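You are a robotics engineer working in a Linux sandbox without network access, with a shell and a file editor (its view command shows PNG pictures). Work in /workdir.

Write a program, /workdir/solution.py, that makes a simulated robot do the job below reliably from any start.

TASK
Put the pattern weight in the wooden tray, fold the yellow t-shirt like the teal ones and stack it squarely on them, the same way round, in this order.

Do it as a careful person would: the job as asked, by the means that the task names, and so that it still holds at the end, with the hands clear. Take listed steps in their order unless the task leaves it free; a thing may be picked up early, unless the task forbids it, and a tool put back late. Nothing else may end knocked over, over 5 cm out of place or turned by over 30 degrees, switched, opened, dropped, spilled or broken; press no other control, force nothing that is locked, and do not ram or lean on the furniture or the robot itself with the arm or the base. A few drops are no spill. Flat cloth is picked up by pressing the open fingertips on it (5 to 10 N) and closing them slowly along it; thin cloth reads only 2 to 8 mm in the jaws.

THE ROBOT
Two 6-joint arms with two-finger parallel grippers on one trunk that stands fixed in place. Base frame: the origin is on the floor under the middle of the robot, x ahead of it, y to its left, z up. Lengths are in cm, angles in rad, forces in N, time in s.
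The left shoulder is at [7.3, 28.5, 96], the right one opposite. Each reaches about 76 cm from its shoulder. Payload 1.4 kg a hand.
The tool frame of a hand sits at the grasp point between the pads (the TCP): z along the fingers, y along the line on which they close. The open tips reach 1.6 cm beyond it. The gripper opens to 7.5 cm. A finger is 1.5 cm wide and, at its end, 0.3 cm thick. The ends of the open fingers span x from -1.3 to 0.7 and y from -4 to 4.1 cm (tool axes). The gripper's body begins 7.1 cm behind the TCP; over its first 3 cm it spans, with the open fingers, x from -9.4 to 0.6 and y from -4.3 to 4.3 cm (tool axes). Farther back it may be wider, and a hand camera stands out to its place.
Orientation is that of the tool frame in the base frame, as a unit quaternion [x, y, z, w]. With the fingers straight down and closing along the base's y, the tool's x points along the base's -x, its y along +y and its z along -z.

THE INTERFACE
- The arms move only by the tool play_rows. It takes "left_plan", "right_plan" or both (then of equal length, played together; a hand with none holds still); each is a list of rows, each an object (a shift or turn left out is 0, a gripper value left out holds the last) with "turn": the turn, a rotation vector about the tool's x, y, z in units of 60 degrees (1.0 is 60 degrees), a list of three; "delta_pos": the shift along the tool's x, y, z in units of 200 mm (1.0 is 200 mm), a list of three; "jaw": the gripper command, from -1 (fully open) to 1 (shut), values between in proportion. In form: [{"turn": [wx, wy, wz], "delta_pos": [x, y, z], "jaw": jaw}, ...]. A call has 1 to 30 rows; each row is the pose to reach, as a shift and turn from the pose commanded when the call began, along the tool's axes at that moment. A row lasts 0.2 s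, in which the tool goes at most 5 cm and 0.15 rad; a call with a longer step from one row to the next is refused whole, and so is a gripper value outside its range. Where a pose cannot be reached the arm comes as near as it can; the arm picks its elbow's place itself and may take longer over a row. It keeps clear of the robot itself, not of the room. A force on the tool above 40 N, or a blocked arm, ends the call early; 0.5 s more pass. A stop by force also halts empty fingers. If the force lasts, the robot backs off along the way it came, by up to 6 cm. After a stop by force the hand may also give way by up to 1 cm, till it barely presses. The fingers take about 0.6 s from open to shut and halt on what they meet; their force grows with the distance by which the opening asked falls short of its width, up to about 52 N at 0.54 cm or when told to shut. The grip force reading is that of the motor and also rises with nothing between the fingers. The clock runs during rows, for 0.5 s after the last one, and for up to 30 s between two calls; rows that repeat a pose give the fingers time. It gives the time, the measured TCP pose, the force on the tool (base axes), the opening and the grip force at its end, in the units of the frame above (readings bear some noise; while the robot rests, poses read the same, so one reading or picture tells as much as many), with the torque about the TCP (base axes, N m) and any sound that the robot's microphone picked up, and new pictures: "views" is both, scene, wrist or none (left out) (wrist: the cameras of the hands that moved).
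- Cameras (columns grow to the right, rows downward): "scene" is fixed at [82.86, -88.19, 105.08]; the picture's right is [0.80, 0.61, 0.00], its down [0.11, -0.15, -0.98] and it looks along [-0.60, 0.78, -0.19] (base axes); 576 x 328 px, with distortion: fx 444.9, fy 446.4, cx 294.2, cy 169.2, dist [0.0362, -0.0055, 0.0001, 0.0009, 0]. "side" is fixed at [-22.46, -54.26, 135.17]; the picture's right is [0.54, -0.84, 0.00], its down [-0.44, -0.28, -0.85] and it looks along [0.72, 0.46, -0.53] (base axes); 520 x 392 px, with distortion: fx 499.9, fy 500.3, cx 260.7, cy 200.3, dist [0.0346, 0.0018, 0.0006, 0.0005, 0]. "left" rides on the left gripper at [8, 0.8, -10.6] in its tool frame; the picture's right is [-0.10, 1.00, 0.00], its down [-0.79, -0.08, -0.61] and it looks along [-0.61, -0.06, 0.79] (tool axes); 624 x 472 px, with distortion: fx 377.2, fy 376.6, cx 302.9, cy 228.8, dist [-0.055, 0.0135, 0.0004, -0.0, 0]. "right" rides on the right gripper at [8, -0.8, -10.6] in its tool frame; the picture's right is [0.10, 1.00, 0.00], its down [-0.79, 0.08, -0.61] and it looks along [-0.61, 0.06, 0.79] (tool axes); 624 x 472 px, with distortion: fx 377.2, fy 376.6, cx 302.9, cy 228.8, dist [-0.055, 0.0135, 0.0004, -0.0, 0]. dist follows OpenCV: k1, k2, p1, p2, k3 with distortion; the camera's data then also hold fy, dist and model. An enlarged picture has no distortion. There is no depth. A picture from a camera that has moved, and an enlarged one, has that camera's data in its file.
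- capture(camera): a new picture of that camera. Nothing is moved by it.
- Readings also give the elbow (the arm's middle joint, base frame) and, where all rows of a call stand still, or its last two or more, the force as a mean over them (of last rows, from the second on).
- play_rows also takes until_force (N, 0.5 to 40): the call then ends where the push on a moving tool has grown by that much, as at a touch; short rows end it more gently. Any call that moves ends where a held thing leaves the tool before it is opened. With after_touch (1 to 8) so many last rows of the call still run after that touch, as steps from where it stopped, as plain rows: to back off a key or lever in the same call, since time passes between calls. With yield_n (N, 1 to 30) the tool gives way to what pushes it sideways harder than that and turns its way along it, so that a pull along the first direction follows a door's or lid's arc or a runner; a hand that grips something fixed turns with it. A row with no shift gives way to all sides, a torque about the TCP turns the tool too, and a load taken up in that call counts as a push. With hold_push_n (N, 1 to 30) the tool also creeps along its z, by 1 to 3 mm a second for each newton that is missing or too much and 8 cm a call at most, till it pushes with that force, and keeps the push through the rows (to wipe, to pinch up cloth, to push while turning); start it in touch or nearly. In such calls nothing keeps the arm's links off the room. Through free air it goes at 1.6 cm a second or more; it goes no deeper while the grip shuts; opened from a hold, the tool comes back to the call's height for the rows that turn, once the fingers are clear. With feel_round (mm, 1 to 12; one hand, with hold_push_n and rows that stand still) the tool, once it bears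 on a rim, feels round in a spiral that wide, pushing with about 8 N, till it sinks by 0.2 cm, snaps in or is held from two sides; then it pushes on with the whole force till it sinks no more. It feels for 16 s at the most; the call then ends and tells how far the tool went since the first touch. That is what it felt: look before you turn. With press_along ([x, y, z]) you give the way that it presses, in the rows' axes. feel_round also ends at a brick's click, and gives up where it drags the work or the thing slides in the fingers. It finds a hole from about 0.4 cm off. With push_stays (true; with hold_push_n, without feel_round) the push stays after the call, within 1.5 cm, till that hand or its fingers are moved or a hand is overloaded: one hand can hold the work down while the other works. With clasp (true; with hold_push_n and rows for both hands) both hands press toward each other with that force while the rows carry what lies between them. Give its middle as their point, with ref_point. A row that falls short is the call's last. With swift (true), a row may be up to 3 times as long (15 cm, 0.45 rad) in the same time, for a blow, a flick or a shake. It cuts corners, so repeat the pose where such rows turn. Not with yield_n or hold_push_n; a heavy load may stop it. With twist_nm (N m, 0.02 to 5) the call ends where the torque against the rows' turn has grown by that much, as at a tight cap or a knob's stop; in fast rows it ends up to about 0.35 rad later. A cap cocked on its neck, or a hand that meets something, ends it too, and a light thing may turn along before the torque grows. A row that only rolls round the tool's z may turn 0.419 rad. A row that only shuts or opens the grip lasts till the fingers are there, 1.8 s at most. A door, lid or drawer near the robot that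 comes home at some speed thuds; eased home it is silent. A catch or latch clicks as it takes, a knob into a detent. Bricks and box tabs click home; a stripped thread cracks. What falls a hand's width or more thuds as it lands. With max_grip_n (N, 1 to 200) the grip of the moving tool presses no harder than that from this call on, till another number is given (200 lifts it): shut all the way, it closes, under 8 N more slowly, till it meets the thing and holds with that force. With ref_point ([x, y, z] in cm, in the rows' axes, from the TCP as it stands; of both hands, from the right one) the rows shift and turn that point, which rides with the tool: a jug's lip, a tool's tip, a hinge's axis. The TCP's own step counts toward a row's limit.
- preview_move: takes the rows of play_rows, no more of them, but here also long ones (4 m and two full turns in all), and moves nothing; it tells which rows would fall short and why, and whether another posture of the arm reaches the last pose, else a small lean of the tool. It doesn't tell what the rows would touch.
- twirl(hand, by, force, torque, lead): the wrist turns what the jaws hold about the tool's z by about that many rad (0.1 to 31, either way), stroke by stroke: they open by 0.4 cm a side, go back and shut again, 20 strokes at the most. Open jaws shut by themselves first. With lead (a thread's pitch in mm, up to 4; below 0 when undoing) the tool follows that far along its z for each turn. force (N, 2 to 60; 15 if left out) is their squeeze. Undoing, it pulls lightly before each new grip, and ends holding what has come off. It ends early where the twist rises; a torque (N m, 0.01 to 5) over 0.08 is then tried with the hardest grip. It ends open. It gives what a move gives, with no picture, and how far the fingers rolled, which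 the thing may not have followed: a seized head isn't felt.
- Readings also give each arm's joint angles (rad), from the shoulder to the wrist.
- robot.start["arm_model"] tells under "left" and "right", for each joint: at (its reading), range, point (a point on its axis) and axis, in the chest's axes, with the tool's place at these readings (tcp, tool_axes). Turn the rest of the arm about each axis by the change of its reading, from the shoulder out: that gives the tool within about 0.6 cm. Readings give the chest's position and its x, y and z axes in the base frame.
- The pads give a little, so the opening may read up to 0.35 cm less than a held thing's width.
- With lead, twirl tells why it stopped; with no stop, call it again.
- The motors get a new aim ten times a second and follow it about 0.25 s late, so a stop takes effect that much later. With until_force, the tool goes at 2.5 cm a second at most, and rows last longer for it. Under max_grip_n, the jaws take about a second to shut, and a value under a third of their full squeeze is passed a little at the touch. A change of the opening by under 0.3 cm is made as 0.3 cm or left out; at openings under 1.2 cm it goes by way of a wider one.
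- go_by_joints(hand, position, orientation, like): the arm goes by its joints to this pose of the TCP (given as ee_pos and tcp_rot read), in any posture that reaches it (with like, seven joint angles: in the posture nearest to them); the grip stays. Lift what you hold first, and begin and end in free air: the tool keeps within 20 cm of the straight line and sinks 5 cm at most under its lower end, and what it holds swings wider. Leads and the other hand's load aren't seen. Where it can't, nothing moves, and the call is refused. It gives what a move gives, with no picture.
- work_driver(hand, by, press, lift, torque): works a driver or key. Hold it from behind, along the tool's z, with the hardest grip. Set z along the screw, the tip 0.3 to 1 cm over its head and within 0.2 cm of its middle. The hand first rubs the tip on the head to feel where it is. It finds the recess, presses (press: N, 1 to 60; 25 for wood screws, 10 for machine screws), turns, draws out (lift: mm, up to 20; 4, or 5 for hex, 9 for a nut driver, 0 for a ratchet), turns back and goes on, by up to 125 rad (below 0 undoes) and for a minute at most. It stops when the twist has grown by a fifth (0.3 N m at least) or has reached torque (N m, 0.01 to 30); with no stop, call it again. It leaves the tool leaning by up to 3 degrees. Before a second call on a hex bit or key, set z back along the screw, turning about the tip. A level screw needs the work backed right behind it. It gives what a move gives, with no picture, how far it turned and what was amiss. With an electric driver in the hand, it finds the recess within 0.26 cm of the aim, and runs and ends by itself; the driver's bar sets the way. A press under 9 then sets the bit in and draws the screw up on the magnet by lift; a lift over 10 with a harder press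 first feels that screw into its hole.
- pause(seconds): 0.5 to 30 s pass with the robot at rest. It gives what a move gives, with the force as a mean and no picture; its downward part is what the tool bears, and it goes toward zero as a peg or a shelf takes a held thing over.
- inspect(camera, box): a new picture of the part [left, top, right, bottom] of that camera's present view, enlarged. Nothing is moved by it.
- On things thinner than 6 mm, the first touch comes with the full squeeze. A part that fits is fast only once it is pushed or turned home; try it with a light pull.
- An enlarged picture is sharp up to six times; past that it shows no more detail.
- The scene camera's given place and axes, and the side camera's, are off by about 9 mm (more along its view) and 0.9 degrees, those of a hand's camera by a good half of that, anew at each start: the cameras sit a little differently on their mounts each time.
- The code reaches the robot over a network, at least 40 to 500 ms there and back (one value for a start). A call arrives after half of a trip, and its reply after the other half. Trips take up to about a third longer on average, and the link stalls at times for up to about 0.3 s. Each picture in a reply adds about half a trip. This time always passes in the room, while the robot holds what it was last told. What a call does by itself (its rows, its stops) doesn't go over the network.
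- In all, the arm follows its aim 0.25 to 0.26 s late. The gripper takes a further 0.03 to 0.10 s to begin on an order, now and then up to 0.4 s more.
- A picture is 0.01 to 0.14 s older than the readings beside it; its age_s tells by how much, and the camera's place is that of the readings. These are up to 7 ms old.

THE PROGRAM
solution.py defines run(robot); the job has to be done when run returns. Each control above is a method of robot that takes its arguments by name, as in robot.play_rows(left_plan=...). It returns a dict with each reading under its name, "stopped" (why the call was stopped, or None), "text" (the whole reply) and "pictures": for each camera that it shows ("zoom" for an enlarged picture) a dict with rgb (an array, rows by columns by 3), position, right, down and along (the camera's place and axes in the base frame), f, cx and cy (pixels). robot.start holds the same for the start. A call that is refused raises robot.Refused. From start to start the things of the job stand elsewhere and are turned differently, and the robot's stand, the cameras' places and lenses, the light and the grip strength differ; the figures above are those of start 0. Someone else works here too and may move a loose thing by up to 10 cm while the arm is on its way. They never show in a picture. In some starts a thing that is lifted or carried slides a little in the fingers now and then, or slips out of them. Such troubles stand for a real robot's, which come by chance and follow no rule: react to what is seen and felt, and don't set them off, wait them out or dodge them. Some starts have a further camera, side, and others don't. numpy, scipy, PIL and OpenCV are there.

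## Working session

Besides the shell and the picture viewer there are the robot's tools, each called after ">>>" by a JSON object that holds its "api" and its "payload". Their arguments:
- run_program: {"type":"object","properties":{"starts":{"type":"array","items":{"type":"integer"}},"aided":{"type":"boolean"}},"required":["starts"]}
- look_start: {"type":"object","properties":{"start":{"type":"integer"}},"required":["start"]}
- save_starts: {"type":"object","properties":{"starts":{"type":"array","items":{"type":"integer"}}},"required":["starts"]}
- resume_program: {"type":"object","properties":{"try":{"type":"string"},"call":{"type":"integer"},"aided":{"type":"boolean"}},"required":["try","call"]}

Start 0 reads:
time_s: 0.0
left_ee_pos: [27.26, 1.7, 97.33]
left_tcp_rot: [0.006, 1.0, 0.001, 0.006]
left_ft_force: [0.6, 1.0, -0.3]
left_torque: [-0.04, 0.01, -0.01]
left_gripper_width: 7.5
left_grasp_force: 0.0
left_joint angles: [0.841, 0.426, 0.0, 1.33, 1.379, 1.581, 0.829]
left_elbow: [14.58, 20.39, 120.0]
right_ee_pos: [21.59, -51.08, 99.35]
right_tcp_rot: [0.004, 1.0, -0.003, -0.002]
right_ft_force: [-0.8, -0.3, -0.1]
right_torque: [0.0, -0.02, 0.0]
right_gripper_width: 7.5
right_grasp_force: 0.0
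right_joint angles: [-0.808, 0.07, 0.0, 1.702, 1.37, 1.58, -0.799]
right_elbow: [8.59, -32.8, 122.29]
chest position: [-0.01, 0.0, 96.01]
chest axes: [[1.0, 0.0, 0.0], [0.0, 1.0, 0.0], [0.0, 0.0, 1.0]]
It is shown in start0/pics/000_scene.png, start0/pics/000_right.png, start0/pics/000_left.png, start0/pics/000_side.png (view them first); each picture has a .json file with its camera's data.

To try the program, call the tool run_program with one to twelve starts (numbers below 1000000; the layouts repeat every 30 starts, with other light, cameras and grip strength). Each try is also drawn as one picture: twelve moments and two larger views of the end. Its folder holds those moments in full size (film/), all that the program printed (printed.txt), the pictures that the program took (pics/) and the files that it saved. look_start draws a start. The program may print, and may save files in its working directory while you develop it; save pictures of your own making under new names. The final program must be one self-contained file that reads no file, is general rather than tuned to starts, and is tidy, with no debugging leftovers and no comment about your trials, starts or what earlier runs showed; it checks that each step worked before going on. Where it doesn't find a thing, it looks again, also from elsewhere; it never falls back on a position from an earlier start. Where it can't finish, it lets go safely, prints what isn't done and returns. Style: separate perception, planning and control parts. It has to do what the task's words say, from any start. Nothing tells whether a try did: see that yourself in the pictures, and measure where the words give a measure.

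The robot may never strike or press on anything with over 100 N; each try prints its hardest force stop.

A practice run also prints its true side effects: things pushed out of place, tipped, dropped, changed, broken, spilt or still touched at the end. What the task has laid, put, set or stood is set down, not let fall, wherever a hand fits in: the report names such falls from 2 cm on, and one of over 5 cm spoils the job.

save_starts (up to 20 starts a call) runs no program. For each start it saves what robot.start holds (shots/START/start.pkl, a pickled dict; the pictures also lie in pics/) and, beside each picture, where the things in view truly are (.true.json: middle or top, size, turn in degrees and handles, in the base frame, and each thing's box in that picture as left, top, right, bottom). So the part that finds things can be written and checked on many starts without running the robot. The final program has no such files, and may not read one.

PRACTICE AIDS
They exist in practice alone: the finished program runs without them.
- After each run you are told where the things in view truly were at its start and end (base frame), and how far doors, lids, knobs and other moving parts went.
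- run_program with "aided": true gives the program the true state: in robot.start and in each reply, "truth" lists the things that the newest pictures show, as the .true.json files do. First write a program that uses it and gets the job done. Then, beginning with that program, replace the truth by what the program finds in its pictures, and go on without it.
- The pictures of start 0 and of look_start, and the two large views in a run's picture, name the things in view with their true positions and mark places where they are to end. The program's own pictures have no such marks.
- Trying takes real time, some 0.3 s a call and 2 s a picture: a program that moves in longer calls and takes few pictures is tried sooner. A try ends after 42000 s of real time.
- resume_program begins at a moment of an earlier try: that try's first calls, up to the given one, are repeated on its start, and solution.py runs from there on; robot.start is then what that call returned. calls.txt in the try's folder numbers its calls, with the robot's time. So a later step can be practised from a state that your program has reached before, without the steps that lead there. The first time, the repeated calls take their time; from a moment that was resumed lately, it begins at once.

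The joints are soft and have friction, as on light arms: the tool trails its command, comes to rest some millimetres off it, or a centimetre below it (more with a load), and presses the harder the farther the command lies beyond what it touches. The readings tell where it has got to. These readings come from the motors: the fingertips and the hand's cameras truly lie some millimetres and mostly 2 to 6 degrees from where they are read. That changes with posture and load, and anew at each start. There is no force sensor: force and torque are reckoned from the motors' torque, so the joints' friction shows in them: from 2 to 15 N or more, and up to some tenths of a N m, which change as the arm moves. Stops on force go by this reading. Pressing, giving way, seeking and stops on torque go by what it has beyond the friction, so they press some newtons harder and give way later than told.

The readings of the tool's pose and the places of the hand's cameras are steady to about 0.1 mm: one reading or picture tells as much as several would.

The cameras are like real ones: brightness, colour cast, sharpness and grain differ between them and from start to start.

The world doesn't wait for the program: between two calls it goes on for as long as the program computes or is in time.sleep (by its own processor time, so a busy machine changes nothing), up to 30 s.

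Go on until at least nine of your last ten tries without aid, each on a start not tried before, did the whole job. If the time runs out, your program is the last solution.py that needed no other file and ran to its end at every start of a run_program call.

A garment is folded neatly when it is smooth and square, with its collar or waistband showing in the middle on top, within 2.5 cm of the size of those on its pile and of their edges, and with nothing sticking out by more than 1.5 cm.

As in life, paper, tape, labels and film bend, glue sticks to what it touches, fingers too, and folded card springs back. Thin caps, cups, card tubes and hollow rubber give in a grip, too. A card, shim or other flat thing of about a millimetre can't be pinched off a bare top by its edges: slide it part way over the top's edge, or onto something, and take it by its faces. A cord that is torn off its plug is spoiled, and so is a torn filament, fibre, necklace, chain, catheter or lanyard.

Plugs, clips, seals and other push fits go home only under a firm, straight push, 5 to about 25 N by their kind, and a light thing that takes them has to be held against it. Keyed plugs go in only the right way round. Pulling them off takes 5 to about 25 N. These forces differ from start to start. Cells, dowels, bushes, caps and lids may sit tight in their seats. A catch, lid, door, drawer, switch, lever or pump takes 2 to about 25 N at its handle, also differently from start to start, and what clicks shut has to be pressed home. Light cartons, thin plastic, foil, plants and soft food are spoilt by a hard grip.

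```bash
cd /workdir; ls -laR . | head -60; nproc; free -g; python3 -c "import cv2, scipy, numpy; print(cv2.__version__, scipy.__version__, numpy.__version__)"; cat start0/pics/*.json
```

```text
.:
total 16
drwxr-xr-x  4 agent agent 4096 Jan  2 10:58 .
drwxr-xr-x 22 root  root  4096 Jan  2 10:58 ..
drwxr-xr-x  2 agent agent 4096 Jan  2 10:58 pics
drwxr-xr-x  3 agent agent 4096 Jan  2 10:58 start0

./pics:
total 8
drwxr-xr-x 2 agent agent 4096 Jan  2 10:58 .
drwxr-xr-x 4 agent agent 4096 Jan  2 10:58 ..

./start0:
total 12
drwxr-xr-x 3 agent agent 4096 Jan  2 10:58 .
drwxr-xr-x 4 agent agent 4096 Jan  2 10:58 ..
drwxr-xr-x 2 agent agent 4096 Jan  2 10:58 pics

./start0/pics:
total 1204
drwxr-xr-x 2 agent agent   4096 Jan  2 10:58 .
drwxr-xr-x 3 agent agent   4096 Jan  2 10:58 ..
-rw-r--r-- 1 agent agent    268 Jan  1  1970 000_left.json
-rw-r--r-- 1 agent agent 338195 Jan  1  1970 000_left.png
-rw-r--r-- 1 agent agent    270 Jan  1  1970 000_right.json
-rw-r--r-- 1 agent agent 377893 Jan  1  1970 000_right.png
-rw-r--r-- 1 agent agent    274 Jan  1  1970 000_scene.json
-rw-r--r-- 1 agent agent 236456 Jan  1  1970 000_scene.png
-rw-r--r-- 1 agent agent    275 Jan  1  1970 000_side.json
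-rw-r--r-- 1 agent agent 248608 Jan  1  1970 000_side.png
2
               total        used        free      shared  buff/cache   available
Mem:               3           0           3           0           0           3
Swap:              0           0           0
4.12.0 1.16.1 2.3.5
{"position": [19.18, 2.47, 107.78], "right": [0.1088, 0.994, 0.0031], "down": [0.779, -0.0872, 0.621], "along": [0.6176, -0.0652, -0.7838], "f": 377.2, "cx": 302.9, "cy": 228.8, "fy": 376.6, "dist": [-0.055, 0.0135, 0.0004, -0.0, 0], "model": "radial", "age_s": 0.051}{"position": [13.84, -51.53, 109.99], "right": [-0.0895, 0.996, -0.0068], "down": [0.7912, 0.0753, 0.607], "along": [0.605, 0.0489, -0.7947], "f": 377.2, "cx": 302.9, "cy": 228.8, "fy": 376.6, "dist": [-0.055, 0.0135, 0.0004, -0.0, 0], "model": "radial", "age_s": 0.034}{"position": [82.86, -88.19, 105.08], "right": [0.7952, 0.6064, 0.0], "down": [0.1135, -0.1488, -0.9823], "along": [-0.5957, 0.7811, -0.1871], "f": 444.9, "cx": 294.2, "cy": 169.2, "fy": 446.4, "dist": [0.0362, -0.0055, 0.0001, 0.0009, 0], "model": "radial", "age_s": 0.062}{"position": [-22.46, -54.26, 135.17], "right": [0.5359, -0.8443, 0.0], "down": [-0.4445, -0.2822, -0.8502], "along": [0.7178, 0.4556, -0.5265], "f": 499.9, "cx": 260.7, "cy": 200.3, "fy": 500.3, "dist": [0.0346, 0.0018, 0.0006, 0.0005, 0], "model": "radial", "age_s": 0.104}
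```

View /workdir/start0/pics/000_scene.png

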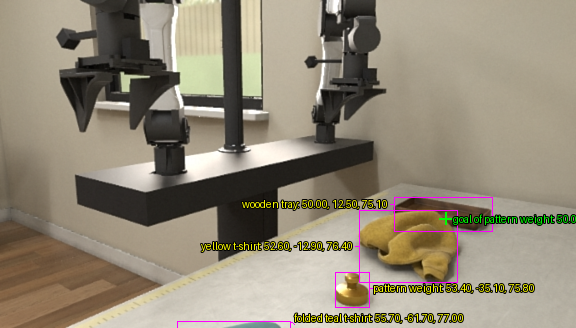

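View /workdir/start0/pics/000_side.png

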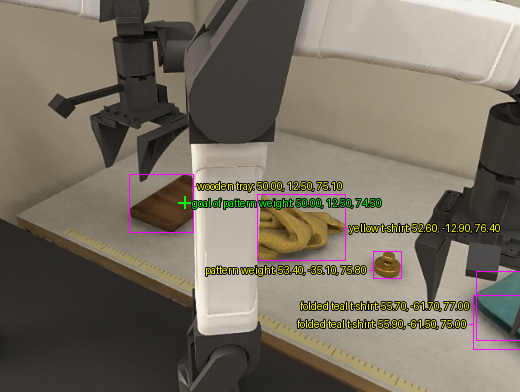

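View /workdir/start0/pics/000_left.png

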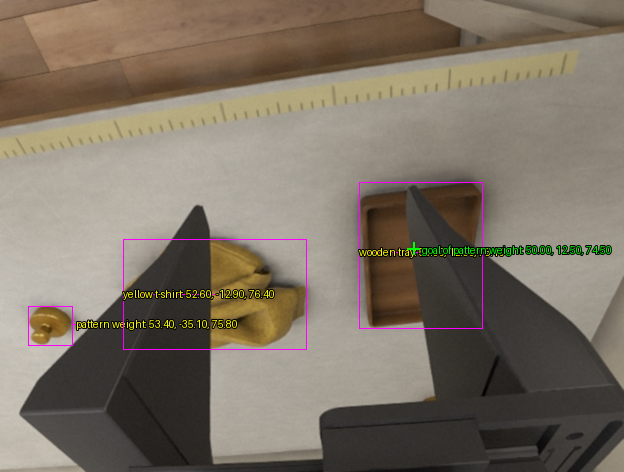

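View /workdir/start0/pics/000_right.png

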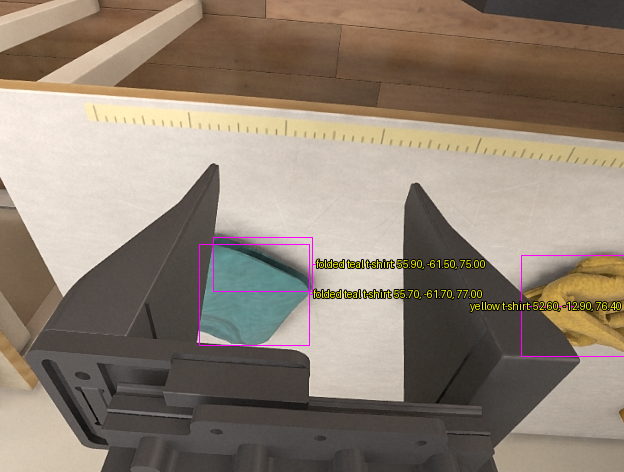

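>>> {"api": "save_starts", "payload": {"starts": [0,1,2,3,4,5,6,7,8,9,10,11,12,13,14,15,16,17,18,19]}}

```text
shots/0: start.pkl, pics/000_scene.true.json, pics/000_right.true.json, pics/000_left.true.json, pics/000_side.true.json
shots/1: start.pkl, pics/000_scene.true.json, pics/000_right.true.json, pics/000_left.true.json, pics/000_side.true.json
shots/2: start.pkl, pics/000_scene.true.json, pics/000_right.true.json, pics/000_left.true.json, pics/000_side.true.json
shots/3: start.pkl, pics/000_scene.true.json, pics/000_right.true.json, pics/000_left.true.json, pics/000_side.true.json
shots/4: start.pkl, pics/000_scene.true.json, pics/000_right.true.json, pics/000_left.true.json, pics/000_side.true.json
shots/5: start.pkl, pics/000_scene.true.json, pics/000_right.true.json, pics/000_left.true.json, pics/000_side.true.json
shots/6: start.pkl, pics/000_scene.true.json, pics/000_right.true.json, pics/000_left.true.json, pics/000_side.true.json
shots/7: start.pkl, pics/000_scene.true.json, pics/000_right.true.json, pics/000_left.true.json, pics/000_side.true.json
shots/8: start.pkl, pics/000_scene.true.json, pics/000_right.true.json, pics/000_left.true.json, pics/000_side.true.json
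shots/9: start.pkl, pics/000_scene.true.json, pics/000_right.true.json, pics/000_left.true.json, pics/000_side.true.json
shots/10: start.pkl, pics/000_scene.true.json, pics/000_right.true.json, pics/000_left.true.json, pics/000_side.true.json
shots/11: start.pkl, pics/000_scene.true.json, pics/000_right.true.json, pics/000_left.true.json, pics/000_side.true.json
shots/12: start.pkl, pics/000_scene.true.json, pics/000_right.true.json, pics/000_left.true.json, pics/000_side.true.json
shots/13: start.pkl, pics/000_scene.true.json, pics/000_right.true.json, pics/000_left.true.json, pics/000_side.true.json
shots/14: start.pkl, pics/000_scene.true.json, pics/000_right.true.json, pics/000_left.true.json, pics/000_side.true.json
shots/15: start.pkl, pics/000_scene.true.json, pics/000_right.true.json, pics/000_left.true.json, pics/000_side.true.json
shots/16: start.pkl, pics/000_scene.true.json, pics/000_right.true.json, pics/000_left.true.json, pics/000_side.true.json
shots/17: start.pkl, pics/000_scene.true.json, pics/000_right.true.json, pics/000_left.true.json, pics/000_side.true.json
shots/18: start.pkl, pics/000_scene.true.json, pics/000_right.true.json, pics/000_left.true.json, pics/000_side.true.json
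shots/19: start.pkl, pics/000_scene.true.json, pics/000_right.true.json, pics/000_left.true.json, pics/000_side.true.json
```

>>> {"api": "look_start", "payload": {"start": 1}}

```text
time_s: 0.0
left_ee_pos: [26.49, 7.32, 97.23]
left_tcp_rot: [0.004, 1.0, 0.001, 0.006]
left_ft_force: [-0.4, 0.4, -0.5]
left_torque: [-0.01, 0.03, 0.01]
left_gripper_width: 7.5
left_grasp_force: 0.0
left_joint angles: [0.744, 0.241, 0.0, 1.585, 1.309, 1.58, 0.737]
left_elbow: [12.1, 24.39, 121.6]
right_ee_pos: [31.81, -23.53, 101.66]
right_tcp_rot: [-0.002, 1.0, 0.001, 0.001]
right_ft_force: [-1.3, 0.5, -0.5]
right_torque: [-0.02, 0.01, 0.0]
right_gripper_width: 7.5
right_grasp_force: 0.2
right_joint angles: [0.211, 0.147, 0.0, 1.52, 1.471, 1.571, 0.208]
right_elbow: [11.71, -28.8, 122.11]
chest position: [-0.0, -0.01, 96.01]
chest axes: [[1.0, 0.0, 0.0], [0.0, 1.0, 0.0], [0.0, 0.0, 1.0]]
pictures: runs/002_start1/pics/000_scene.png, runs/002_start1/pics/000_right.png, runs/002_start1/pics/000_left.png, runs/002_start1/pics/000_side.png
```

```bash
cd /workdir; cat shots/0/pics/000_right.true.json; echo; cat shots/0/pics/000_left.true.json; echo; python3 -c "
import pickle,pprint
d=pickle.load(open('shots/0/start.pkl','rb'))
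for k,v in d.items():
    if k=='pictures':
        for c,p in v.items(): print(c,{a:(b.shape if a=='rgb' else b) for a,b in p.items()})
    else: print(k); pprint.pprint(v)
"; pip list 2>/dev/null; which gcc g++ cc clang
```

```text
{"time_s": 0.0, "things": [{"name": "pattern weight", "centre": [53.4, -35.1, 75.8], "size": [4.8, 4.8, 3.6], "yaw": -31.0, "tilt": 0, "foot_top_z": [74.0, 77.6]}, {"name": "wooden tray", "top": [50.0, 12.5, 74.5], "size": [10.6, 17.6], "yaw": 90.0}, {"name": "yellow t-shirt", "centre": [52.6, -12.9, 76.4], "corners": [[45.4, -6.8, 74.2], [46.2, -20.1, 78.0], [62.2, -22.2, 74.4], [57.8, -1.8, 74.2]], "top_z": 81.0, "own_corners": [[51.4, -10.4, 74.2], [48.3, -5.1, 74.3], [50.5, -4.7, 74.4], [57.0, -18.6, 74.1]], "lies_open": 0.26, "neck": [56.0, -1.4, 74.2], "box": [521, 255, 632, 356]}, {"name": "wooden tray", "centre": [50.0, 12.5, 75.1], "size": [12.0, 19.0, 2.2], "yaw": -90.0, "tilt": 0, "foot_top_z": [74.0, 76.2]}, {"name": "folded teal t-shirt", "centre": [55.7, -61.7, 77.0], "size": [18.0, 19.9, 2.0], "yaw": -116.0, "tilt": 0, "foot_top_z": [76.0, 78.1], "box": [199, 244, 309, 345]}, {"name": "folded teal t-shirt", "centre": [55.9, -61.5, 75.0], "size": [18.0, 19.9, 2.0], "yaw": -119.0, "tilt": 0, "foot_top_z": [73.7, 76.2], "box": [213, 237, 312, 291]}]}
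{"time_s": 0.0, "things": [{"name": "pattern weight", "centre": [53.4, -35.1, 75.8], "size": [4.8, 4.8, 3.6], "yaw": -31.0, "tilt": 0, "foot_top_z": [74.0, 77.6], "box": [28, 306, 72, 345]}, {"name": "wooden tray", "top": [50.0, 12.5, 74.5], "size": [10.6, 17.6], "yaw": 90.0}, {"name": "yellow t-shirt", "centre": [52.6, -12.9, 76.4], "corners": [[45.4, -6.8, 74.2], [46.2, -20.1, 78.0], [62.2, -22.2, 74.4], [57.8, -1.8, 74.2]], "top_z": 81.0, "own_corners": [[51.4, -10.4, 74.2], [48.3, -5.1, 74.3], [50.5, -4.7, 74.4], [57.0, -18.6, 74.1]], "lies_open": 0.26, "neck": [56.0, -1.4, 74.2], "box": [123, 239, 306, 349]}, {"name": "wooden tray", "centre": [50.0, 12.5, 75.1], "size": [12.0, 19.0, 2.2], "yaw": -90.0, "tilt": 0, "foot_top_z": [74.0, 76.2], "box": [359, 182, 482, 328]}, {"name": "folded teal t-shirt", "centre": [55.7, -61.7, 77.0], "size": [18.0, 19.9, 2.0], "yaw": -116.0, "tilt": 0, "foot_top_z": [76.0, 78.1]}, {"name": "folded teal t-shirt", "centre": [55.9, -61.5, 75.0], "size": [18.0, 19.9, 2.0], "yaw": -119.0, "tilt": 0, "foot_top_z": [73.7, 76.2]}]}
stopped
None
text
('time_s: 0.0\n'
 'left_ee_pos: [27.26, 1.7, 97.33]\n'
 'left_tcp_rot: [0.006, 1.0, 0.001, 0.006]\n'
 'left_ft_force: [0.6, 1.0, -0.3]\n'
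 'left_torque: [-0.04, 0.01, -0.01]\n'
 'left_gripper_width: 7.5\n'
 'left_grasp_force: 0.0\n'
 'left_joint angles: [0.841, 0.426, 0.0, 1.33, 1.379, 1.581, 0.829]\n'
 'left_elbow: [14.58, 20.39, 120.0]\n'
 'right_ee_pos: [21.59, -51.08, 99.35]\n'
 'right_tcp_rot: [0.004, 1.0, -0.003, -0.002]\n'
 'right_ft_force: [-0.8, -0.3, -0.1]\n'
 'right_torque: [0.0, -0.02, 0.0]\n'
 'right_gripper_width: 7.5\n'
 'right_grasp_force: 0.0\n'
 'right_joint angles: [-0.808, 0.07, 0.0, 1.702, 1.37, 1.58, -0.799]\n'
 'right_elbow: [8.59, -32.8, 122.29]\n'
 'chest position: [-0.01, 0.0, 96.01]\n'
 'chest axes: [[1.0, 0.0, 0.0], [0.0, 1.0, 0.0], [0.0, 0.0, 1.0]]')
time_s
0.0
left_ee_pos
[27.26, 1.7, 97.33]
left_tcp_rot
[0.006, 1.0, 0.001, 0.006]
left_ft_force
[0.6, 1.0, -0.3]
left_torque
[-0.04, 0.01, -0.01]
left_gripper_width
7.5
left_grasp_force
0.0
left_joint angles
[0.841, 0.426, 0.0, 1.33, 1.379, 1.581, 0.829]
left_elbow
[14.58, 20.39, 120.0]
right_ee_pos
[21.59, -51.08, 99.35]
right_tcp_rot
[0.004, 1.0, -0.003, -0.002]
right_ft_force
[-0.8, -0.3, -0.1]
right_torque
[0.0, -0.02, 0.0]
right_gripper_width
7.5
right_grasp_force
0.0
right_joint angles
[-0.808, 0.07, 0.0, 1.702, 1.37, 1.58, -0.799]
right_elbow
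[8.59, -32.8, 122.29]
chest position
[-0.01, 0.0, 96.01]
chest axes
[[1.0, 0.0, 0.0], [0.0, 1.0, 0.0], [0.0, 0.0, 1.0]]
scene {'position': array([ 82.86, -88.19, 105.08]), 'right': array([0.7952, 0.6064, 0.    ]), 'down': array([ 0.1135, -0.1488, -0.9823]), 'along': array([-0.5957,  0.7811, -0.1871]), 'f': 444.9, 'cx': 294.2, 'cy': 169.2, 'fy': 446.4, 'dist': array([ 0.0362, -0.0055,  0.0001,  0.0009,  0.    ]), 'model': 'radial', 'age_s': 0.062, 'rgb': (328, 576, 3)}
right {'position': array([ 13.84, -51.53, 109.99]), 'right': array([-0.0895,  0.996 , -0.0068]), 'down': array([0.7912, 0.0753, 0.607 ]), 'along': array([ 0.605 ,  0.0489, -0.7947]), 'f': 377.2, 'cx': 302.9, 'cy': 228.8, 'fy': 376.6, 'dist': array([-0.055 ,  0.0135,  0.0004, -0.    ,  0.    ]), 'model': 'radial', 'age_s': 0.034, 'rgb': (472, 624, 3)}
left {'position': array([ 19.18,   2.47, 107.78]), 'right': array([0.1088, 0.994 , 0.0031]), 'down': array([ 0.779 , -0.0872,  0.621 ]), 'along': array([ 0.6176, -0.0652, -0.7838]), 'f': 377.2, 'cx': 302.9, 'cy': 228.8, 'fy': 376.6, 'dist': array([-0.055 ,  0.0135,  0.0004, -0.    ,  0.    ]), 'model': 'radial', 'age_s': 0.051, 'rgb': (472, 624, 3)}
side {'position': array([-22.46, -54.26, 135.17]), 'right': array([ 0.5359, -0.8443,  0.    ]), 'down': array([-0.4445, -0.2822, -0.8502]), 'along': array([ 0.7178,  0.4556, -0.5265]), 'f': 499.9, 'cx': 260.7, 'cy': 200.3, 'fy': 500.3, 'dist': array([0.0346, 0.0018, 0.0006, 0.0005, 0.    ]), 'model': 'radial', 'age_s': 0.104, 'rgb': (392, 520, 3)}
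arm_model
{'left': {'at': [0.84055, 0.42516, 0.0, 1.33081, 1.37916, 1.58162, 0.82886],
          'axis': [[0.0, 0.0, -1.0],
                   [0.7451, 0.667, 0.0],
                   [0.0, 0.0, 0.0],
                   [0.7451, 0.667, 0.0],
                   [0.7451, 0.667, 0.0],
                   [0.667, -0.7451, 0.0066],
                   [-0.0125, -0.0024, 0.9999]],
          'point': [[6.0, 30.0, -4.09],
                    [7.33, 28.51, 0.0],
                    [7.33, 28.51, 0.0],
                    [14.6, 20.39, 24.05],
                    [31.39, 1.63, 25.44],
                    [34.06, -1.35, 18.06],
                    [31.47, 1.6, 14.51]],
          'range': [[-2.58309, 3.01942],
                    [-1.53589, 2.05949],
                    [0.0, 0.0],
                    [0.03491, 3.05433],
                    [-1.53589, 1.53589],
                    [0.03491, 3.10669],
                    [-2.05949, 2.05949]],
          'slides': [False, False, False, False, False, False, False],
          'tcp': [27.24, 1.69, 1.35],
          'tool_axes': [[-0.9999, 0.0118, -0.0124],
                        [0.0118, 0.9999, 0.0025],
                        [0.0125, 0.0024, -0.9999]]},
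 'right': {'at': [-0.80809, 0.06929, 0.0, 1.70135, 1.36939, 1.579, -0.79971],
           'axis': [[0.0, 0.0, 1.0],
                    [0.723, 0.6909, 0.0],
                    [0.0, 0.0, 0.0],
                    [0.723, 0.6909, 0.0],
                    [0.723, 0.6909, 0.0],
                    [-0.6909, 0.723, -0.0016],
                    [-0.0048, -0.0068, -1.0]],
           'point': [[6.0, -30.0, -4.09],
                     [7.38, -31.44, 0.0],
                     [7.38, -31.44, 0.0],
                     [8.65, -32.76, 26.34],
                     [26.06, -50.99, 27.36],
                     [28.79, -53.85, 19.96],
                     [26.05, -51.02, 16.43]],
           'range': [[-2.58309, 3.01942],
                     [-1.53589, 2.05949],
                     [0.0, 0.0],
                     [0.03491, 3.05433],
                     [-1.53589, 1.53589],
                     [0.03491, 3.10669],
                     [-2.05949, 2.05949]],
           'slides': [False, False, False, False, False, False, False],
           'tcp': [21.58, -51.07, 3.35],
           'tool_axes': [[-1.0, 0.0083, 0.0048],
                         [0.0083, 0.9999, -0.0068],
                         [-0.0048, -0.0068, -1.0]]}}which: no gcc in (/usr/local/sbin:/usr/local/bin:/usr/sbin:/usr/bin:/sbin:/bin)
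which: no g++ in (/usr/local/sbin:/usr/local/bin:/usr/sbin:/usr/bin:/sbin:/bin)
which: no cc in (/usr/local/sbin:/usr/local/bin:/usr/sbin:/usr/bin:/sbin:/bin)
which: no clang in (/usr/local/sbin:/usr/local/bin:/usr/sbin:/usr/bin:/sbin:/bin)
```

>>> {"api": "save_starts", "payload": {"starts": [20,21,22,23,24,25,26,27,28,29]}}

```text
shots/20: start.pkl, pics/000_scene.true.json, pics/000_right.true.json, pics/000_left.true.json, pics/000_side.true.json
shots/21: start.pkl, pics/000_scene.true.json, pics/000_right.true.json, pics/000_left.true.json, pics/000_side.true.json
shots/22: start.pkl, pics/000_scene.true.json, pics/000_right.true.json, pics/000_left.true.json, pics/000_side.true.json
shots/23: start.pkl, pics/000_scene.true.json, pics/000_right.true.json, pics/000_left.true.json, pics/000_side.true.json
shots/24: start.pkl, pics/000_scene.true.json, pics/000_right.true.json, pics/000_left.true.json, pics/000_side.true.json
shots/25: start.pkl, pics/000_scene.true.json, pics/000_right.true.json, pics/000_left.true.json, pics/000_side.true.json
shots/26: start.pkl, pics/000_scene.true.json, pics/000_right.true.json, pics/000_left.true.json, pics/000_side.true.json
shots/27: start.pkl, pics/000_scene.true.json, pics/000_right.true.json, pics/000_left.true.json, pics/000_side.true.json
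shots/28: start.pkl, pics/000_scene.true.json, pics/000_right.true.json, pics/000_left.true.json, pics/000_side.true.json
shots/29: start.pkl, pics/000_scene.true.json, pics/000_right.true.json, pics/000_left.true.json, pics/000_side.true.json
```

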